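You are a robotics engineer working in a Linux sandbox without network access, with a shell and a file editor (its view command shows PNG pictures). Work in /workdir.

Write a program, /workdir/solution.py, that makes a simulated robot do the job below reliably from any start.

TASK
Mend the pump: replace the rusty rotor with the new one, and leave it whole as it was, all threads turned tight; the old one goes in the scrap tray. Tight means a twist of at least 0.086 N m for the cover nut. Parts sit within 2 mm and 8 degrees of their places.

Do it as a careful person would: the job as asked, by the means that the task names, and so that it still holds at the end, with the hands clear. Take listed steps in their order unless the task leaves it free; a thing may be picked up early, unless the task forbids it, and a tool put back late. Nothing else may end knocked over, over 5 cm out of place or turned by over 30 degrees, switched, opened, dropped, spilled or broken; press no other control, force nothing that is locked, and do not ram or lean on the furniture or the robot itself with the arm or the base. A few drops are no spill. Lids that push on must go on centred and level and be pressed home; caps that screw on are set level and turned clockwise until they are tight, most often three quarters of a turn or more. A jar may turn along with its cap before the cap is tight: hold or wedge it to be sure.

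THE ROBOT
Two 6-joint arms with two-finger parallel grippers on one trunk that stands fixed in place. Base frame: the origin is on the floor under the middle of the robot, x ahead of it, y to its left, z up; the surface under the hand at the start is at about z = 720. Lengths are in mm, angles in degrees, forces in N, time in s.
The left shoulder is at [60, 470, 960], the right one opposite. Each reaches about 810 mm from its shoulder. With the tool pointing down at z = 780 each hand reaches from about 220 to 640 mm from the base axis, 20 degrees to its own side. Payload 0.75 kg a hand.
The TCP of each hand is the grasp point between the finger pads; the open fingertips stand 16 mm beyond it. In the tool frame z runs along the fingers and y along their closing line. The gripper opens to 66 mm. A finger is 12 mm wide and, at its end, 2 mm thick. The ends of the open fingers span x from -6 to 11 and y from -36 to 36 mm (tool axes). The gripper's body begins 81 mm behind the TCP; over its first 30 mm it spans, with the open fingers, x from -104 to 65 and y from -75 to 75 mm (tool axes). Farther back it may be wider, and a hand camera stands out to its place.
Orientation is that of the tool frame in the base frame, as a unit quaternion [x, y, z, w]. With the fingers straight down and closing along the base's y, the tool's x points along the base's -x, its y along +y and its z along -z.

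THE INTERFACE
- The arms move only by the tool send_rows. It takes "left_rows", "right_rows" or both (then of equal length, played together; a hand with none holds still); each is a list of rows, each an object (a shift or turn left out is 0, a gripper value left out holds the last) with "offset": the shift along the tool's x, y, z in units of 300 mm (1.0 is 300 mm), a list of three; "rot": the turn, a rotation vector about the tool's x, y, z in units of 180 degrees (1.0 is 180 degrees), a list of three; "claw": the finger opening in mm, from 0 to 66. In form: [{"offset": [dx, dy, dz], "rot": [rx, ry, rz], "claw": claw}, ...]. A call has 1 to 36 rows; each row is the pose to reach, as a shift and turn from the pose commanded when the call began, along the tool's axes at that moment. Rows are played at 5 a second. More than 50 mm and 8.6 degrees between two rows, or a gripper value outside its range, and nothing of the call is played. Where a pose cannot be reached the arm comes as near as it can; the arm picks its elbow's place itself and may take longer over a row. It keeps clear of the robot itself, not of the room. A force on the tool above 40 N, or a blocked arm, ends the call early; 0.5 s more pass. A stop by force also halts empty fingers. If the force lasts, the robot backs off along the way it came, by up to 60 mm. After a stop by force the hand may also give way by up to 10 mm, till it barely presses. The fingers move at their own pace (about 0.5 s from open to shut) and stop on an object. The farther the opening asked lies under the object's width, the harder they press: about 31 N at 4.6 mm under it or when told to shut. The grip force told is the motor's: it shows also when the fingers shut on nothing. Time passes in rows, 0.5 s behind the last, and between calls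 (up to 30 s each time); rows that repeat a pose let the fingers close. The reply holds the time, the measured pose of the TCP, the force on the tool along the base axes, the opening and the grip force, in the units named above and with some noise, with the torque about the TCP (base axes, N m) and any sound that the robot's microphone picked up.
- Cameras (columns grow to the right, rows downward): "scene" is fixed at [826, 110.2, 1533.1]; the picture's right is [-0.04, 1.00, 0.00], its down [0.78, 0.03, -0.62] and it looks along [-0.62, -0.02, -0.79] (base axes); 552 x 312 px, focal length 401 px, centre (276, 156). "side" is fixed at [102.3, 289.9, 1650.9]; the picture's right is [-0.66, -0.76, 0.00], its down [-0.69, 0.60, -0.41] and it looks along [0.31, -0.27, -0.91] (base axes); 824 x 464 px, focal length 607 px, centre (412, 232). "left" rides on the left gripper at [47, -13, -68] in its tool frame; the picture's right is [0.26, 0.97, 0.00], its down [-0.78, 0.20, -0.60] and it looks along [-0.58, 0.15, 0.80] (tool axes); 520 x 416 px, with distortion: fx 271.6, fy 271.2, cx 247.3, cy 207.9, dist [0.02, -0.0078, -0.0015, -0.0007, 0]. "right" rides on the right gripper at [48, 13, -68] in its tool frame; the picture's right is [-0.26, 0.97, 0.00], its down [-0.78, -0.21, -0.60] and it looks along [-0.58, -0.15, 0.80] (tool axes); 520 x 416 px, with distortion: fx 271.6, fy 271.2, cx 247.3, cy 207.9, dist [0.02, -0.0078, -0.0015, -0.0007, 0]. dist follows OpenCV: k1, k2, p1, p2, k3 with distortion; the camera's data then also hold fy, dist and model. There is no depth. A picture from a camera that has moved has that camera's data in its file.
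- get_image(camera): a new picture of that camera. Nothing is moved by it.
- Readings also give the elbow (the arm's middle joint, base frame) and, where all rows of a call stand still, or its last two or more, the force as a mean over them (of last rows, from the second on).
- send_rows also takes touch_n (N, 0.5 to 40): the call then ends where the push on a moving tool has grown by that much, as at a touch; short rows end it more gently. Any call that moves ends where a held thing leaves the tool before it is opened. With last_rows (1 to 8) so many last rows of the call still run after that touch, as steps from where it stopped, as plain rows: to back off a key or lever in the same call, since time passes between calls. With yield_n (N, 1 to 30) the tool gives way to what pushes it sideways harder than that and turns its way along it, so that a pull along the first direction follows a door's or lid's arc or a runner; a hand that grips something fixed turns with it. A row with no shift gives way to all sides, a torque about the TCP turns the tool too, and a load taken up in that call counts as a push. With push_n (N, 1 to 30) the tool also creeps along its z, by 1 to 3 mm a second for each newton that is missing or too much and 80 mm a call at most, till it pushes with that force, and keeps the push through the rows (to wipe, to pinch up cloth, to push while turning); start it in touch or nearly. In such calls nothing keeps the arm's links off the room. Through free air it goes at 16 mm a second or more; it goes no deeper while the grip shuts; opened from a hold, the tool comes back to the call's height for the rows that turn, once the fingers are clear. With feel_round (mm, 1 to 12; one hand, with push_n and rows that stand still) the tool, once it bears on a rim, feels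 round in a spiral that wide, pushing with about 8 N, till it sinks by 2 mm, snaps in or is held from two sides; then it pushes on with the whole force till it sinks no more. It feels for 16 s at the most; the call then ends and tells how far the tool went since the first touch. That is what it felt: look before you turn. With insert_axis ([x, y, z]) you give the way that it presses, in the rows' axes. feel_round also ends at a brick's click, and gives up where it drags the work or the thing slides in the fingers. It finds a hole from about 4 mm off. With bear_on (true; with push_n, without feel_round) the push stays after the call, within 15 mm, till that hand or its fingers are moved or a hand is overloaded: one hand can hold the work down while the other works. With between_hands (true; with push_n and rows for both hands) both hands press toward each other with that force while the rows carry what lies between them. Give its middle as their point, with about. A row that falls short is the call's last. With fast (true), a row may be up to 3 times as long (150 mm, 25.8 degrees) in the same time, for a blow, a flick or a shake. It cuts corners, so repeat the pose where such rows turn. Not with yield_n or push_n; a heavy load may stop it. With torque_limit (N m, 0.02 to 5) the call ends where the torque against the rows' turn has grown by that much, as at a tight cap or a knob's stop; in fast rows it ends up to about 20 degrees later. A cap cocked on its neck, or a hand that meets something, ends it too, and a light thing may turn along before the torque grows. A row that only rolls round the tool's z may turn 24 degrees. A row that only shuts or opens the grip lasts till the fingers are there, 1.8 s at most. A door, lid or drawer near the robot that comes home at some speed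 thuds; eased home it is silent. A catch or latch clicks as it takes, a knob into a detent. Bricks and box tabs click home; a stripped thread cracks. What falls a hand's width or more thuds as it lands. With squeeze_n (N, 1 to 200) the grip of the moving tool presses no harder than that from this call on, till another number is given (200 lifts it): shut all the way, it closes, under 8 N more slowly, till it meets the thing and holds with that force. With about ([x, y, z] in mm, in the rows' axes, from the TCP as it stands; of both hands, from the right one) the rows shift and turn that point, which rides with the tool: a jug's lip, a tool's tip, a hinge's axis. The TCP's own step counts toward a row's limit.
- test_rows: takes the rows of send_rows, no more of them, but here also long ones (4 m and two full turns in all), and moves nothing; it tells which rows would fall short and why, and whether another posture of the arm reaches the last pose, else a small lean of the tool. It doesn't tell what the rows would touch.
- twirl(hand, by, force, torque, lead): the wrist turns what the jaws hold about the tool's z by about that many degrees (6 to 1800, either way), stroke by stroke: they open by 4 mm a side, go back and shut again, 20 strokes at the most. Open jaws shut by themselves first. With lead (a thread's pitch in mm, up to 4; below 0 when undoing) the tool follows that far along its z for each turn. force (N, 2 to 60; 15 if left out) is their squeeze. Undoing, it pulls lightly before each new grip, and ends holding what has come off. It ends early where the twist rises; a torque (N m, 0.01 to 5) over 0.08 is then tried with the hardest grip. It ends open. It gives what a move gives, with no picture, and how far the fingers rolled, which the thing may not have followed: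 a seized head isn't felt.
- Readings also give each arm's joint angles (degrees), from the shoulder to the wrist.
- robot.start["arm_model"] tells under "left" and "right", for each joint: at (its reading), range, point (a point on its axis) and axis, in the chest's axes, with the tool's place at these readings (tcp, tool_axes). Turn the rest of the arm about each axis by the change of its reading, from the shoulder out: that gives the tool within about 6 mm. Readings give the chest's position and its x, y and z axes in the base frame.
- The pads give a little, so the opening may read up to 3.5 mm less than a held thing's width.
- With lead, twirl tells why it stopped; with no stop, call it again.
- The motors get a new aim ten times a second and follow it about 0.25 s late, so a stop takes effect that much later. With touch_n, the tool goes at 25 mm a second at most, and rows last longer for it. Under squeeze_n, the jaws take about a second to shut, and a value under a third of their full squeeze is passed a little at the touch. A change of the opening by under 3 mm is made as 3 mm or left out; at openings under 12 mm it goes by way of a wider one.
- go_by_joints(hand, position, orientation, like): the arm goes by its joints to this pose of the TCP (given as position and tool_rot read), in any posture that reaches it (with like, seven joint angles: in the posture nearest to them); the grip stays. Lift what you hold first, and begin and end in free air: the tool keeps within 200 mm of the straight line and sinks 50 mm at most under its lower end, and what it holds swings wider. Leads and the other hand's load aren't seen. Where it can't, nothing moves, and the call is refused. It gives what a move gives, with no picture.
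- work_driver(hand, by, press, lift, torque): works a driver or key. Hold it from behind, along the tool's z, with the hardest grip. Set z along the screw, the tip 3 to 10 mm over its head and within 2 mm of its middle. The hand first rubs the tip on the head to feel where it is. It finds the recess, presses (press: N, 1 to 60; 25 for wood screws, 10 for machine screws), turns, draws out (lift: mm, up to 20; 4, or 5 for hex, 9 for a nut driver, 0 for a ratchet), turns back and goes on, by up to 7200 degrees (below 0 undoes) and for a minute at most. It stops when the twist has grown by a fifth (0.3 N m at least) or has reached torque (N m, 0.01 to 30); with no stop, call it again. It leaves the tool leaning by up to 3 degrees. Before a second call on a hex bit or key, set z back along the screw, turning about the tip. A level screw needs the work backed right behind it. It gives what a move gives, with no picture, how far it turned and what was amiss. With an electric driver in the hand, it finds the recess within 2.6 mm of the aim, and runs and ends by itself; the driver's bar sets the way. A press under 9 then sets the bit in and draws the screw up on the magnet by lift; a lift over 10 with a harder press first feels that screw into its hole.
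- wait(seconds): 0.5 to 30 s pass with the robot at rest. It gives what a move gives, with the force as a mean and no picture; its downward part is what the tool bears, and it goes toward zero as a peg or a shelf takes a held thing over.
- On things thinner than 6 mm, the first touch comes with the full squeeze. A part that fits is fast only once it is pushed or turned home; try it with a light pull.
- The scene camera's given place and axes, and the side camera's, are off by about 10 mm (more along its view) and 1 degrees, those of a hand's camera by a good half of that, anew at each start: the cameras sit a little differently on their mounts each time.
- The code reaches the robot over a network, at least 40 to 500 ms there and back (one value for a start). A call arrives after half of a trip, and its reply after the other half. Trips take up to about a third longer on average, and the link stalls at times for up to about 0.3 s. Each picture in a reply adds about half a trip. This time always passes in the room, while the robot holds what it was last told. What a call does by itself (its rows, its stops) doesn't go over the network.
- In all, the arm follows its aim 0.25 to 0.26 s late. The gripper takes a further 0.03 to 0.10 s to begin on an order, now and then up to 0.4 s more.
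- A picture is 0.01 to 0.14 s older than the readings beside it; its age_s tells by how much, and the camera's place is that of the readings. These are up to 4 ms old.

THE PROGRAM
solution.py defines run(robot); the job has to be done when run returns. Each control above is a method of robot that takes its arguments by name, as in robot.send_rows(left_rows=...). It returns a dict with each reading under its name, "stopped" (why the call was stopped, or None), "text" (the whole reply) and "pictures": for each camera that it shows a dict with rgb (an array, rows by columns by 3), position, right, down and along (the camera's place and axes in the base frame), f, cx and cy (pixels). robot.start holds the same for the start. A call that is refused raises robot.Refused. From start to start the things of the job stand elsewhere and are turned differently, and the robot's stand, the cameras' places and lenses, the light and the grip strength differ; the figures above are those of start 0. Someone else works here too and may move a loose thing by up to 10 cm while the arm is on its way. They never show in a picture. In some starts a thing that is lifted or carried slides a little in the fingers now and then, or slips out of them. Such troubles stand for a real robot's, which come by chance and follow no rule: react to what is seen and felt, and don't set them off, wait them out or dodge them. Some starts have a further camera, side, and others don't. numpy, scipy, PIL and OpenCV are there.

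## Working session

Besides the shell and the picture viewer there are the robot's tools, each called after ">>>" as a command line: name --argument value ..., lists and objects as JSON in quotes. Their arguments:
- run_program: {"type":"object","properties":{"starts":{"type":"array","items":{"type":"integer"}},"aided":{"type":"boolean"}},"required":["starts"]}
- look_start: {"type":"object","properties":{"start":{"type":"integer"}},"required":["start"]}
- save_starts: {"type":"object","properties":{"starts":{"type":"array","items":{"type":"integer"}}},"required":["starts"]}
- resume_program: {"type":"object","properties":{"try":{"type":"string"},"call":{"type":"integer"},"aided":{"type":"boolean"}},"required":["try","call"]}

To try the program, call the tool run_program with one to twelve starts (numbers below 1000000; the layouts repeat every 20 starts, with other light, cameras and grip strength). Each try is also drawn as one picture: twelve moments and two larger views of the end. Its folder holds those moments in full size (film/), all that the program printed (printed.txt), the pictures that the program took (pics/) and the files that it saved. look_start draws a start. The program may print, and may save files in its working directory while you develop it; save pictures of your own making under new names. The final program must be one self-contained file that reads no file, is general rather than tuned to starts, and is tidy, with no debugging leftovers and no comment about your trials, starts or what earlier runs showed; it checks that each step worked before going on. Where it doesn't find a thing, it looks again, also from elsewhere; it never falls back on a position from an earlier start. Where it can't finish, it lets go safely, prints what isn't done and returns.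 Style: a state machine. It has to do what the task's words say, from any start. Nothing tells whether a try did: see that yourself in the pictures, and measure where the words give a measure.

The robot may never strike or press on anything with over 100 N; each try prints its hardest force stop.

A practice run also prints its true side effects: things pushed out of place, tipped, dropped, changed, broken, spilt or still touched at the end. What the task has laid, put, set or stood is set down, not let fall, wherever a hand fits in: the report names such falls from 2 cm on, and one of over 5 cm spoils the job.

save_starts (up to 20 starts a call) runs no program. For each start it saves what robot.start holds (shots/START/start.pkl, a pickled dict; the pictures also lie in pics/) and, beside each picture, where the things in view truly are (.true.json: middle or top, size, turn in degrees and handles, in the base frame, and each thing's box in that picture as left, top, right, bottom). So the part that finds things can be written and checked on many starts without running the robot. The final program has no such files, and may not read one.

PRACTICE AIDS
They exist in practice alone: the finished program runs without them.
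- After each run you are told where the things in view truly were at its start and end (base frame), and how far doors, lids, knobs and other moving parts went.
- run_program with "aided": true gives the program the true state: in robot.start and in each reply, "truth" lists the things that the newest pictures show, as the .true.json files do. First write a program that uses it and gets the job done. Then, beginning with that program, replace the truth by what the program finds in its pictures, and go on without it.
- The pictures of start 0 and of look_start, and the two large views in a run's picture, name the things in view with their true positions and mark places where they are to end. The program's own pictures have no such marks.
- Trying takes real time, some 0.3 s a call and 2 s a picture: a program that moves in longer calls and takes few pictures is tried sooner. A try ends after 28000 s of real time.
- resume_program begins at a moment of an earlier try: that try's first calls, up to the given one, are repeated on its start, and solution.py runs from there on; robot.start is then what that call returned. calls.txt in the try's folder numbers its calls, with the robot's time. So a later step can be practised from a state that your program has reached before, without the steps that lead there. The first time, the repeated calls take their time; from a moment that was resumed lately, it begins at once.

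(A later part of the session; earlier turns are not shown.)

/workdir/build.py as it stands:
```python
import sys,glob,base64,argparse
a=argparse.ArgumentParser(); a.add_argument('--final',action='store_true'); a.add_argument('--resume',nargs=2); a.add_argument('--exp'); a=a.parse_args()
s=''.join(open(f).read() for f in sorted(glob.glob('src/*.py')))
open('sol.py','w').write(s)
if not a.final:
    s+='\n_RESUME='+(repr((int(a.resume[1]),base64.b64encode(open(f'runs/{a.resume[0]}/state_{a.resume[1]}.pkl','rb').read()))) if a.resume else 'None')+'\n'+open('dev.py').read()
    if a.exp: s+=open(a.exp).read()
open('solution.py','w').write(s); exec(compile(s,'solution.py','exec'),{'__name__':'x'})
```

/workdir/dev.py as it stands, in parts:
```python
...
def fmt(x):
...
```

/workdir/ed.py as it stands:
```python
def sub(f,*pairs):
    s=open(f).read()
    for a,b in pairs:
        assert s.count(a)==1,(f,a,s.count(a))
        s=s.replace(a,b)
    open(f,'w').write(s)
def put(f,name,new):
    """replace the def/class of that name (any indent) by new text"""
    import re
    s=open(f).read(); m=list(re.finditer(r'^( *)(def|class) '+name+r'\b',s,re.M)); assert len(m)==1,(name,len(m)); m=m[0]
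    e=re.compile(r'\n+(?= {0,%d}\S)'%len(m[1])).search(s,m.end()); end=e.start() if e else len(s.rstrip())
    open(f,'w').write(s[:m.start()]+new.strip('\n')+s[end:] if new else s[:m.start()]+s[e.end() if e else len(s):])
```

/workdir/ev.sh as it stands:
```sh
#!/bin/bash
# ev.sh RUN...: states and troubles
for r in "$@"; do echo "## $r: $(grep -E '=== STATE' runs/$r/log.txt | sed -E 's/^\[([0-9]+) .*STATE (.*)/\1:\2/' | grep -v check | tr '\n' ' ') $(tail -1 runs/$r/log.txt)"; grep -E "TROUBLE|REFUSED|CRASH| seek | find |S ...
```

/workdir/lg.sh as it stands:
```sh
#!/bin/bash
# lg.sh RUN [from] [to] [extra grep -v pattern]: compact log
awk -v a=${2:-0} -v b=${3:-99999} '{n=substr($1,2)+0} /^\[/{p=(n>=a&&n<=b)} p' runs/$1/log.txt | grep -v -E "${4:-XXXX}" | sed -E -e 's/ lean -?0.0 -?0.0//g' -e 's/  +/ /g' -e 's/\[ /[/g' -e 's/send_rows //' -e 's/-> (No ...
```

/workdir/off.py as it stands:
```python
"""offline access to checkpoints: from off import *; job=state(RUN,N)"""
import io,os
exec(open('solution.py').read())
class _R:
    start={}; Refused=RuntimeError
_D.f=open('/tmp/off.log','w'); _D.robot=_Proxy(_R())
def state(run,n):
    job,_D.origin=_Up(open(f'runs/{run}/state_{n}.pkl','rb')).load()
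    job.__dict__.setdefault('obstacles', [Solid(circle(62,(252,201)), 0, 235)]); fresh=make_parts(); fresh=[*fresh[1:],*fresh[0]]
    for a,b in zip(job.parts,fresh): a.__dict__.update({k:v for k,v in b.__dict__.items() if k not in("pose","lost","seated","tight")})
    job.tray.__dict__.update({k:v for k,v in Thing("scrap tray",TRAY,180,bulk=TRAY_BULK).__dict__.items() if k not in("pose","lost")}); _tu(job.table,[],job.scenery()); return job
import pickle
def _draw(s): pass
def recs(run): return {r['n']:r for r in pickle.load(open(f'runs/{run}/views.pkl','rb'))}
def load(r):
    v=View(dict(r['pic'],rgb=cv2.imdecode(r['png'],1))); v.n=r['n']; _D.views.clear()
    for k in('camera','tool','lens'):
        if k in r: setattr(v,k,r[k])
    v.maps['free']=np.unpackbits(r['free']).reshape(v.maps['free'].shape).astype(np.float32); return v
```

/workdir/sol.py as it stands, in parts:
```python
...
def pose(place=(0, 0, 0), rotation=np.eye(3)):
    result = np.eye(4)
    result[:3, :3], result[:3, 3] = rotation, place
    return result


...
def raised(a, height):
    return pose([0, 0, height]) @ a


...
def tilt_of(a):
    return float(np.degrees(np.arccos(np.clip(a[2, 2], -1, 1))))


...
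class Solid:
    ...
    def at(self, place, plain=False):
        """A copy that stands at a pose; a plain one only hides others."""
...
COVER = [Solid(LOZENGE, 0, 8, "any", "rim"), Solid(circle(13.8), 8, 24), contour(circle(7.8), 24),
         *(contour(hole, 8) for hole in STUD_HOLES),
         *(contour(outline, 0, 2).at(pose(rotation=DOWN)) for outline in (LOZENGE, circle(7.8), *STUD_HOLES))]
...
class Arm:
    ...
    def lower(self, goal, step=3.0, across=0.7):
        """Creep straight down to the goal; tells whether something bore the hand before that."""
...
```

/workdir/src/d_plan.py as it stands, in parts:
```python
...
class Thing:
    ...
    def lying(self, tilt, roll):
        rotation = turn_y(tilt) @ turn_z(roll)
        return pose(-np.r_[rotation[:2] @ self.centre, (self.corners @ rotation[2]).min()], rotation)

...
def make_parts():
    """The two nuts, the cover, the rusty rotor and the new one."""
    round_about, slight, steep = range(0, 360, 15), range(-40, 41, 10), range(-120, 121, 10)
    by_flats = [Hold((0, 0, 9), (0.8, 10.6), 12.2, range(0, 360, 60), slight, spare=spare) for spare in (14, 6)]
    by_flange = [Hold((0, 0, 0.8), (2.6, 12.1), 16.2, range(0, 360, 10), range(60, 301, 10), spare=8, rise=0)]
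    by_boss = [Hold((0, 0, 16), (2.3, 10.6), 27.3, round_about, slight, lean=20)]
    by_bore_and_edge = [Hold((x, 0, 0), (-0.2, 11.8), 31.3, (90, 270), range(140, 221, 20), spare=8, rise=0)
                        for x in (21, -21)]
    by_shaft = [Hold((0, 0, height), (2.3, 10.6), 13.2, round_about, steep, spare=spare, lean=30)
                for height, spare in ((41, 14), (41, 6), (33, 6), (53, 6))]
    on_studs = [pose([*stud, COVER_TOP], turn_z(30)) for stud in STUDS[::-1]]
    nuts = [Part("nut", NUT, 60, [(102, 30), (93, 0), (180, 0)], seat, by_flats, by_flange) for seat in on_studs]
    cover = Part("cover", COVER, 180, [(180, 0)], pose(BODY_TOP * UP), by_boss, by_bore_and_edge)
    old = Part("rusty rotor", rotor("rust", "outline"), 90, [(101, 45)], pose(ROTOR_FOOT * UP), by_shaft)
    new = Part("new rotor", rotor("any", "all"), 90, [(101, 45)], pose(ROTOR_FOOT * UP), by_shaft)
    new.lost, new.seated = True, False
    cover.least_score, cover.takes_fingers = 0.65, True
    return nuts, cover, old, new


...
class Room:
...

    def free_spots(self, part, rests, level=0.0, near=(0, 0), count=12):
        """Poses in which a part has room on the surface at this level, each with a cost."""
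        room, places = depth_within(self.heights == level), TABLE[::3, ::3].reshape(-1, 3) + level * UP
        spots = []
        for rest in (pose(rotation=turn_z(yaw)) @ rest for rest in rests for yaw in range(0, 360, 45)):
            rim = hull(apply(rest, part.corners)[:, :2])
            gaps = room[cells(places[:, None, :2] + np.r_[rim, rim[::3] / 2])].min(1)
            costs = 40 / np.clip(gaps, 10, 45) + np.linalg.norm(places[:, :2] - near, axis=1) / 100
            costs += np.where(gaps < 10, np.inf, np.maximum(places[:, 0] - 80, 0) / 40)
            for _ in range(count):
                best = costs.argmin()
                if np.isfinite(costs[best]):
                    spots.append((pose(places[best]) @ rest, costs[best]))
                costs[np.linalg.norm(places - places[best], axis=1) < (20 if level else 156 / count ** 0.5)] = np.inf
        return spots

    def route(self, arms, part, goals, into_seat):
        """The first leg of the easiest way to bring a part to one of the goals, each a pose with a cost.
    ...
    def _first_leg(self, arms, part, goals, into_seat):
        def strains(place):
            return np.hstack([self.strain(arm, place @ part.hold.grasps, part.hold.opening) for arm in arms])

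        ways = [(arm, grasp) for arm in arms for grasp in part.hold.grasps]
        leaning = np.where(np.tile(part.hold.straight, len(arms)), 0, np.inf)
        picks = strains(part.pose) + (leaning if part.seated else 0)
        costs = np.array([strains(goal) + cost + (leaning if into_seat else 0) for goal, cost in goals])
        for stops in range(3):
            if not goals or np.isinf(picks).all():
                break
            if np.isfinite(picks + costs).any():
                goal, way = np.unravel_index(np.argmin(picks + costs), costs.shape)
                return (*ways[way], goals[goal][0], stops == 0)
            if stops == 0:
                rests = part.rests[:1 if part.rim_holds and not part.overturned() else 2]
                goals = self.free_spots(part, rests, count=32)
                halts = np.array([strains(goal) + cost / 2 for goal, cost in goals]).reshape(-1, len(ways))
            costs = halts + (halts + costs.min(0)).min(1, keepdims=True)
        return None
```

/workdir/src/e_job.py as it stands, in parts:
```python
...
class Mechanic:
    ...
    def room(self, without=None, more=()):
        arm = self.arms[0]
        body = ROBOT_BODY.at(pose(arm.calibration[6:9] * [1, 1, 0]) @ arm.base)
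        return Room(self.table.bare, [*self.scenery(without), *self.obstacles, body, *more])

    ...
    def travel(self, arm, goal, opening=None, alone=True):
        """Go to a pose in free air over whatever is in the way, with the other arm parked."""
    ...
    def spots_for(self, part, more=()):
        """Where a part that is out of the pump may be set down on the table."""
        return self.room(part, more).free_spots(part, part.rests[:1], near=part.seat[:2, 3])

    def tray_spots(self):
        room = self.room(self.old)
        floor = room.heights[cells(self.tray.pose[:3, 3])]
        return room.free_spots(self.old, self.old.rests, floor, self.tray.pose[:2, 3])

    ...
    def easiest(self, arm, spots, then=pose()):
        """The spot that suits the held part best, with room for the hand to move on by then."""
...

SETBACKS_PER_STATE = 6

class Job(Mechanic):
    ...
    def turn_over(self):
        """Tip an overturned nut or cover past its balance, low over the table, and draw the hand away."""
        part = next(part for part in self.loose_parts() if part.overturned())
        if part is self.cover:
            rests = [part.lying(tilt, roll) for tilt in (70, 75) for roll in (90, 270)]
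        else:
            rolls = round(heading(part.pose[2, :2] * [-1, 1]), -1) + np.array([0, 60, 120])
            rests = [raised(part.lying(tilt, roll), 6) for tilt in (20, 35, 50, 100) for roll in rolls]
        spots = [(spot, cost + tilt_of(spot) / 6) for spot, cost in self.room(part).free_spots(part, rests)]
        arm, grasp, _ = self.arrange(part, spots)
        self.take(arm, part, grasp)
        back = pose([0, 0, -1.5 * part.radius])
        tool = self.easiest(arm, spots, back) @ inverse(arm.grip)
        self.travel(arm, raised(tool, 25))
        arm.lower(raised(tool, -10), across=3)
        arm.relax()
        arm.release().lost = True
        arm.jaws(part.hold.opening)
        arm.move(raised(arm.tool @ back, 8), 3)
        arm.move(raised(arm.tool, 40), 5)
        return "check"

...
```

```bash
cd /workdir && W=150 ./ev.sh 035_start117 035_start125 | grep -v -E " find | seek "; for r in 035_start117 035_start125; do grep -E "TRUTH.*pump cover|STATE (turn_over|push|clear)| grip Job.* cover| sight_held|posefit.* cover .*" runs/$r/log.txt | grep -v posefit | grep -v sight_held| sed -E 's/TRUTH.*(pump cover[^;]*).*/\1/' | sed -E 's/  +/ /g' | cut -c1-130 | head -48; done
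```

```text
## 035_start117: 0:survey 57:take_nut_off 165:take_nut_off 273:take_cover_off 291:recover 310:turn_over 322:recover 341:turn_over 355:recover 374:turn_over 431:turn_over 459:recover 478:turn_over 492:recover 520:scrap_old_rotor 564:fit_new_rotor 610:put_cover_on 664:put_nut_on 786:put_nut_on 898:finish  [900 1688s] END real 2848.13 cpu 470.54
[291 468s] move right <-83.7 -220.0 128.3 yaw 90 lean 0.3 -0.6 v> 12 None TROUBLE the cover slipped out of the fingers
[322 555s] move right <-139.2 -21.9 195.4 yaw -37 lean 30.7 -22.9 v> 12 None TROUBLE the cover slipped out of the fingers
[355 642s] move right <-121.7 -2.2 56.2 yaw 128 lean 23.3 -30.9 v> 3 TROUBLE the cover slipped out of the fingers
[459 905s] correct right <-133.8 -111.7 55.2 yaw -49 lean 39.4 -38.5 v> 0.25 TROUBLE the cover slipped out of the fingers
[492 990s] move right <-162.0 -77.7 205.2 yaw 167 lean 39.2 -8.0 v> 12 None TROUBLE the cover slipped out of the fingers
## 035_start125: 0:survey 57:take_nut_off 163:take_nut_off 265:take_cover_off 308:scrap_old_rotor 349:fit_new_rotor 396:put_cover_on 417:recover 437:turn_over 483:turn_over 496:recover 513:clear_away 537:turn_over 548:recover 558:turn_over 569:recover 587:turn_over 637:put_cover_on 690:put_nut_on 804:put_nut_on 910:finish  [912 1617s] END real 2715.19 cpu 291.15
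[417 672s] move right <-0.3 2.8 135.5 yaw 90 lean -0.5 -0.2 v> 12 None TROUBLE the cover slipped out of the fingers
[496 868s] easiest Job right [[<-32.3 -150.0 55.5 yaw 90 lean 70.0 0.0> 14.13] [<-77.3 -141.0 55.5 yaw 90 lean 70.0 0.0> 14.25] [<-86.3 111.0 55.5 yaw
[548 943s] grip Job right cover <21.0 -0.2 -11.8 yaw -90 lean 0.0 0.0> TROUBLE the fingers missed the cover
[569 975s] grip Job right cover <21.0 -0.2 -11.8 yaw -90 lean 0.0 0.0> TROUBLE the fingers missed the cover
[6 16s] pump cover [ 0. 0. 66.] y-90.0 t0
[280 451s] grip Job right cover <-2.3 0.0 26.6 yaw -180 lean -0.0 -0.0 v> -> None
[289 463s] pump cover [ 0. 0. 113.] y-90.0 t1
[310 517s] === STATE turn_over
[319 550s] grip Job right cover <21.0 -7.4 -9.2 yaw 90 lean 0.0 40.0> -> None
[321 552s] pump cover [-133. 1. 29.] y-37.0 t178
[327 562s] pump cover [-144. -11. 12.] y-52.0 t180
[341 604s] === STATE turn_over
[354 640s] grip Job right cover <-21.0 -7.7 -8.9 yaw -90 lean 0.0 40.0> -> None
[360 651s] pump cover [-142. -16. 12.] y-37.0 t180
[374 695s] === STATE turn_over
[384 727s] grip Job right cover <-21.0 -7.7 -8.9 yaw -90 lean 0.0 40.0> -> None
[386 729s] pump cover [-137. -17. 26.] y-27.0 t177
[409 770s] pump cover [-128. -95. 12.] y-78.0 t180
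[431 846s] === STATE turn_over
[442 878s] grip Job right cover <21.0 7.7 -8.9 yaw 90 lean -0.0 -40.0> -> None
[444 880s] pump cover [-125. -94. 29.] y-77.0 t177
[464 913s] pump cover [-166. -59. 12.] y168.0 t180
[478 952s] === STATE turn_over
[486 982s] pump cover [-166. -58. 12.] y168.0 t180
[489 986s] grip Job right cover <21.0 -7.7 -8.9 yaw -90 lean 0.0 40.0> -> None
[491 988s] pump cover [-161. -56. 24.] y155.0 t174
[498 997s] pump cover [-105. -106. 12.] y167.0 t0
[623 1230s] grip Job right cover <-0.6 2.2 26.6 yaw 105 lean -0.0 -0.0 v> -> None
[625 1232s] pump cover [-105. -104. 30.] y167.0 t0
[629 1240s] pump cover [ 0. 0. 120.] y-90.0 t0
[631 1242s] pump cover [ -1. -1. 109.] y-90.0 t0
[652 1265s] pump cover [ 0. 0. 66.] y-90.0 t0
[6 16s] pump cover [ 0. 0. 66.] y-90.0 t0
[274 453s] grip Job right cover <0.0 2.3 26.6 yaw 90 lean -0.0 -0.0 v> -> None
[283 466s] pump cover [ 0. 0. 110.] y-90.0 t1
[288 476s] pump cover [ -48. -149. 46.] y135.0 t0
[290 479s] pump cover [ -48. -148. 21.] y135.0 t1
[295 485s] pump cover [ -48. -147. 12.] y135.0 t0
[412 661s] grip Job right cover <0.0 2.3 26.6 yaw 90 lean -0.0 -0.0 v> -> None
[414 663s] pump cover [ -49. -148. 29.] y135.0 t0
[437 720s] === STATE turn_over
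[443 744s] pump cover [ -79. -135. 12.] y6.0 t180
[445 747s] grip Job right cover <21.0 -7.7 -8.9 yaw -90 lean 0.0 40.0> -> None
[447 749s] pump cover [ -75. -132. 25.] y-8.0 t177
[469 790s] pump cover [ -76. -123. 12.] y1.0 t180
[483 831s] === STATE turn_over
[494 866s] grip Job right cover <21.0 7.7 -8.9 yaw 90 lean -0.0 -40.0> -> None
[496 868s] pump cover [ -73. -121. 24.] y8.0 t176
[507 886s] pump cover [ 21. -17. 144.] y30.0 t139
[509 888s] pump cover [-15. -21. 145.] y-60.0 t139
[511 890s] pump cover [-20. 16. 145.] y-149.0 t139
[513 892s] pump cover [ 16. 22. 144.] y121.0 t139
[513 892s] === STATE clear_away
[518 904s] pump cover [ -43. -198. 43.] y-36.0 t175
[520 907s] pump cover [ -44. -198. 19.] y-36.0 t175
[525 913s] pump cover [ -43. -196. 12.] y-35.0 t179
[537 928s] === STATE turn_over
[544 939s] pump cover [ -43. -196. 12.] y-36.0 t180
[548 943s] pump cover [ -41. -192. 12.] y-33.0 t180
[548 943s] grip Job right cover <21.0 -0.2 -11.8 yaw -90 lean 0.0 0.0> TROUBLE the fingers missed the cover
[558 957s] === STATE turn_over
[569 975s] pump cover [ -36. -184. 12.] y-34.0 t180
[569 975s] grip Job right cover <21.0 -0.2 -11.8 yaw -90 lean 0.0 0.0> TROUBLE the fingers missed the cover
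[587 1024s] === STATE turn_over
[599 1054s] grip Job right cover <21.0 7.4 -9.2 yaw -90 lean -0.0 -40.0> -> None
[601 1056s] pump cover [ -38. -185. 28.] y-33.0 t178
[623 1094s] pump cover [ 9. -179. 12.] y-64.0 t0
[649 1167s] grip Job right cover <0.0 2.3 26.6 yaw 90 lean -0.0 -0.0 v> -> None
[651 1169s] pump cover [ 10. -180. 30.] y-64.0 t0
[655 1178s] pump cover [ 0. -1. 120.] y90.0 t1
[657 1181s] pump cover [ 0. -2. 109.] y90.0 t0
[677 1204s] pump cover [ 0. 0. 66.] y90.0 t0
```

```bash
cd /workdir && python - <<'EOF'
from ed import *
P='src/d_plan.py'; J='src/e_job.py'
sub(P,("def free_spots(self, part, rests, level=0.0, near=(0, 0), count=12):","def free_spots(self, part, rests, level=0.0, near=(0, 0), apart=40):"),
("            for _ in range(count):\n","            for _ in range(40):\n"),
("< (20 if level else 156 / count ** 0.5)] = np.inf","< apart] = np.inf"),
("self.free_spots(part, rests, count=32)","self.free_spots(part, rests, apart=28)"))
sub(J,("floor, self.tray.pose[:2, 3])","floor, self.tray.pose[:2, 3], apart=20)"),("SETBACKS_PER_STATE = 6","SETBACKS_PER_STATE = 8"))
EOF
python build.py && python lint.py && cat > /tmp/q.py <<'EOF'
exec(open('off.py').read())
import time
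job=state('035_start124',265); arm=job.working[-1]; part=arm.held
t=time.time(); s=job.spots_for(job.cover); r=job.room(job.cover).route(job.arms,job.cover,s,False); print(len(s),fmt(r[2]),time.time()-t)
t=time.time(); s=job.spots_for(part,[COVER[0].at(r[2])]); print(len(s),fmt(job.easiest(arm,s)),time.time()-t)
for run,n in (('035_start117',310),('035_start117',431),('035_start125',437),('035_start125',483),('035_start125',537)):
    job=state(run,n); part=job.cover; t=time.time()
    rests = [part.lying(tilt, roll) for tilt in (70, 75) for roll in (90, 270)]
    spots = [(spot, cost + tilt_of(spot) / 6) for spot, cost in job.room(part).free_spots(part, rests)]
    r=job.room(part).route(job.arms,part,spots,False); print(run,n,fmt(part.pose),len(spots),fmt(list(r)),round(time.time()-t))
EOF
python /tmp/q.py
```

```text
unknown attrs ['start', 'send_rows', 'Refused', 'go_by_joints', 'get_image']
unused defs []
unused attrs []
long []
84 <-48.0 -150.0 0.0 yaw 45 lean 0.0 0.0> 0.7976562976837158
320 <105.0 111.0 0.0 yaw 90 lean 0.0 0.0> 0.1861715316772461
035_start117 310 <-134.4 -0.6 24.0 yaw 53 lean -0.0 -0.0 v> 894 [right <21.0 -7.4 -9.2 yaw 90 lean 0.0 40.0> <-111.0 -35.3 55.5 yaw -0 lean 0.0 70.0> True] 2
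035_start117 431 <-128.3 -95.3 24.0 yaw -168 lean 0.0 0.0 v> 928 [right <21.0 7.4 -9.2 yaw -90 lean -0.0 -40.0> <-90.4 -213.0 57.0 yaw -90 lean -75.0 0.0> True] 2
035_start125 437 <-80.3 -136.3 23.9 yaw 96 lean 0.0 0.0 v> 788 [right <21.0 -7.7 -8.9 yaw -90 lean 0.0 40.0> <-84.8 -240.8 57.0 yaw 135 lean -43.1 -43.1> True] 2
035_start125 483 <-76.5 -123.0 23.9 yaw -89 lean 0.0 0.0 v> 692 [right <21.0 7.7 -8.9 yaw 90 lean -0.0 -40.0> <96.0 -98.6 57.0 yaw 180 lean 0.0 75.0> True] 2
035_start125 537 <-43.6 -197.0 24.1 yaw -126 lean -0.0 0.0 v> 532 [right <21.0 0.2 -11.8 yaw 90 lean -0.0 -0.0> <-39.0 -132.0 24.1 yaw 90 lean -0.0 -0.0 v> False] 2
```

```bash
cd /workdir; for seg in "317 322" "352 355" "383 392" "441 459" "488 492"; do echo "-- $seg"; W=150 ./lg.sh 035_start117 $seg | grep -E "\] \. |SAYS|posefit" | sed -E 's/ T \[[^]]*\]//' | cut -c1-140; done; echo 125; for seg in "445 447" "545 548" "566 569" "599 612"; do W=150 ./lg.sh 035_start125 $seg | grep -E "\] \. |SAYS" | sed -E 's/.* w /w/' | tr '\n' ' '; echo; done
```

```text
-- 317 322
[317 549s] . right [232.4, -1.6, 755.7] F [-1.8, -3.7, 3.0] w 39.00 0.00
[318 549s] posefit [view318] 125 0.94 <-133.4 -1.4 23.8 yaw 53 lean -0.0 0.1 v> cover [0.21 -0.02 -0.09 -0.02 0.01 -0.02]
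[319 550s] . right [232.4, -0.5, 756.5] F [-2.1, -2.7, 4.3] w 30.00 21.80
[320 552s] . right [233.1, -1.3, 773.5] F [3.0, 5.5, -5.0] w 29.60 21.90
[321 552s] posefit [view321] 88 0.82 <-132.7 -0.1 40.1 yaw 53 lean -0.1 -0.3 v> cover [0.66 0.32 1.38 0.05 0.39 -0.61]
[322 555s] . right [234.0, -0.9, 818.7] F [-1.4, -1.3, -0.1] w 19.10 0.10
[322 555s] SAYS stopped in row 5 (right hand): the held thing left the tool; the commanded pose is now the measured one
-- 352 355
[352 638s] . right [250.6, 18.1, 759.1] F [-1.5, -3.0, 17.3] w 40.20 2.40
[353 639s] . right [250.5, 18.0, 759.1] F [-2.5, -1.3, 18.0] w 39.80 2.20
[354 640s] . right [251.0, 18.1, 758.9] F [-0.9, 2.2, 15.0] w 30.40 22.40
[355 642s] . right [252.1, 18.5, 773.4] F [1.4, 1.9, -0.4] w 18.70 0.00
[355 642s] SAYS stopped in row 6 (right hand): the held thing left the tool; the commanded pose is now the measured one
-- 383 392
[383 725s] . right [249.2, 18.0, 760.1] F [-5.9, -7.7, 14.1] w 39.80 2.20
[384 727s] . right [249.5, 18.5, 760.0] F [-3.1, -5.3, 14.4] w 29.20 22.00
[385 729s] . right [250.4, 17.9, 776.7] F [3.5, 5.2, -5.0] w 28.50 21.80
[386 729s] posefit [view386] 36 0.34 <-140.4 -14.6 39.0 yaw 68 lean -1.1 1.2 v> cover [0.1 -0.03 2.21 0.08 1.3 0.45]
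[387 733s] . right [250.0, 17.0, 915.7] F [0.4, 0.2, -3.3] w 28.50 22.00
[388 735s] . right [250.6, 17.2, 918.2] F [-0.5, 1.3, -3.4] w 28.50 21.90
[389 738s] . right [237.7, -90.4, 915.5] F [4.0, 3.3, -3.2] w 28.50 21.50
[390 741s] . right [238.0, -90.3, 806.1] F [-2.5, -2.1, 1.6] w 28.50 21.50
[391 742s] . right [238.9, -89.7, 802.7] F [-2.6, -2.0, 0.5] w 28.50 21.80
[392 743s] . right [239.5, -89.4, 798.2] F [-1.0, -0.6, 0.8] w 28.50 21.10
-- 441 459
[441 872s] . right [270.1, -75.8, 757.0] F [1.9, -0.5, 13.3] w 39.00 0.00
[442 878s] . right [269.5, -75.1, 757.3] F [1.9, 1.0, 13.9] w 31.60 22.00
[443 880s] . right [270.2, -74.3, 777.5] F [2.3, 4.0, -4.5] w 29.20 22.30
[444 880s] posefit [view444] 48 0.50 <-125.1 -91.5 41.9 yaw -167 lean -1.3 1.4 v> cover [0.86 -0.08 2.13 -0.15 1.71 -1.41]
[445 884s] . right [269.4, -74.5, 912.1] F [0.0, 0.2, -5.3] w 29.20 21.60
[446 886s] . right [269.2, -74.0, 915.0] F [0.6, 0.6, -3.9] w 29.20 21.80
[447 889s] . right [239.9, -91.4, 911.7] F [0.3, 1.5, -0.9] w 29.20 22.00
[448 892s] . right [239.4, -91.8, 806.1] F [-2.8, -2.7, 0.8] w 29.20 21.40
[449 893s] . right [241.2, -90.7, 803.4] F [-2.5, -3.7, 1.2] w 29.20 22.10
[450 894s] . right [241.1, -89.8, 800.6] F [-0.6, -2.1, 0.9] w 29.20 22.60
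[451 895s] . right [239.9, -90.7, 796.5] F [-3.4, -2.3, 1.1] w 29.20 21.50
[452 896s] . right [240.5, -90.0, 793.8] F [-2.1, -2.4, 1.5] w 29.20 22.30
[453 897s] . right [239.7, -90.9, 789.7] F [-3.1, -2.5, 1.3] w 29.20 22.30
[454 899s] . right [240.8, -90.7, 785.9] F [-2.2, -1.8, 0.7] w 29.20 21.90
[455 900s] . right [240.6, -90.9, 782.2] F [-1.6, -2.2, 0.6] w 29.20 21.90
[456 901s] . right [241.0, -90.0, 780.8] F [-1.5, -3.4, 4.1] w 29.20 21.60
[457 902s] . right [241.2, -89.5, 780.5] F [-3.2, -5.1, 8.0] w 29.20 22.60
[458 903s] . right [241.6, -90.3, 780.1] F [-1.9, -3.7, 7.2] w 29.20 22.10
[459 905s] . right [238.5, -93.0, 774.6] F [0.7, 0.1, -0.1] w 19.10 0.00
[459 905s] SAYS stopped in row 3 (right hand): the held thing left the tool; the commanded pose is now the measured one
-- 488 492
[488 984s] . right [209.2, -56.9, 760.0] F [1.7, -2.0, 21.8] w 37.80 0.10
[489 986s] . right [208.8, -56.1, 759.3] F [-1.5, -4.0, 17.6] w 29.60 22.00
[490 988s] . right [209.1, -56.8, 775.1] F [2.0, 5.0, -4.3] w 28.50 19.10
[491 988s] posefit [view491] 47 0.41 <-165.5 -55.5 38.3 yaw 63 lean -3.1 1.1 v> cover [0.53 0.08 1.53 -0.16 3.03 -0.17]
[492 990s] . right [210.4, -56.6, 843.8] F [1.0, 0.8, -3.1] w 19.90 0.10
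[492 990s] SAYS stopped in row 7 (right hand): the held thing left the tool; the commanded pose is now the measured one
125
w29.40 32.80 w28.80 31.10 
w40.30 3.10 w19.80 2.00 w38.70 0.00 
w39.70 2.40 w20.50 2.50 w39.00 0.20 
w30.40 33.20 w29.40 32.50 w29.40 33.30 w29.40 33.30 w29.40 32.80 w29.40 33.20 w29.40 32.50 w29.40 32.30 w29.40 32.40 w29.40 33.40 w29.40 32.60 w29.40 32.30 w29.40 32.80 
```

```bash
cd /workdir && python - <<'EOF'
from ed import *
P='src/d_plan.py'; J='src/e_job.py'
sub(P,("(90, 270), range(140, 221, 20), spare=8","(90, 270), (140, 160, 200, 220), spare=8"))
sub(J,('''        self.travel(arm, raised(tool, 25))
        arm.lower(raised(tool, -10), across=3)
''','''        self.travel(arm, raised(tool, 25))
        arm.lower(raised(tool, -3), across=3)
'''))
EOF
python build.py && python lint.py; mkdir -p bak/v7; cp src/*.py bak/v7; grep -E " lower .* (3[0-9]|4[0-9]|[5-7][0-9])\.[0-9] -?[0-9.]* v" runs/035_start125/log.txt runs/029_start89/log.txt | cut -c1-200; W=170 ./lg.sh 035_start117 448 459 | grep -E "travel|correct" | sed -n '1p;9p;10p'
```

```text
unknown attrs ['start', 'send_rows', 'Refused', 'go_by_joints', 'get_image']
unused defs []
unused attrs []
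long []
runs/035_start125/log.txt:[463 775s]  lower right <-50.1 -126.8 52.5 yaw -44 lean 40.7 -39.2 v> across=3 -> True at <-49.3 -126.6 55.0 yaw -44 lean 40.8 -39.0 v> press 0.72
runs/035_start125/log.txt:[617 1078s]  lower right <-37.5 -173.2 52.0 yaw 134 lean 39.7 -39.7 v> across=3 -> True at <-37.6 -173.6 63.2 yaw 135 lean 40.1 -39.7 v> press 0.78
runs/029_start89/log.txt:[380 673s]  lower right <-37.7 -173.2 52.0 yaw 137 lean 39.4 -40.1 v> across=3 -> True at <-36.1 -172.1 61.3 yaw 137 lean 39.2 -40.2 v> press 0.50
[448 892s] travel right <-133.8 -111.7 85.4 yaw -49 lean 39.4 -38.5 v> -> None
[456 901s] correct right <-133.8 -111.7 57.3 yaw -49 lean 39.4 -38.5 v> 0.00 at <-133.1 -111.0 58.9 yaw -48 lean 39.2 -38.4 v> press 0.12
[457 902s] correct right <-133.8 -111.7 55.9 yaw -49 lean 39.4 -38.5 v> 0.00 at <-132.9 -110.6 58.6 yaw -48 lean 39.1 -38.6 v> press 0.43
```

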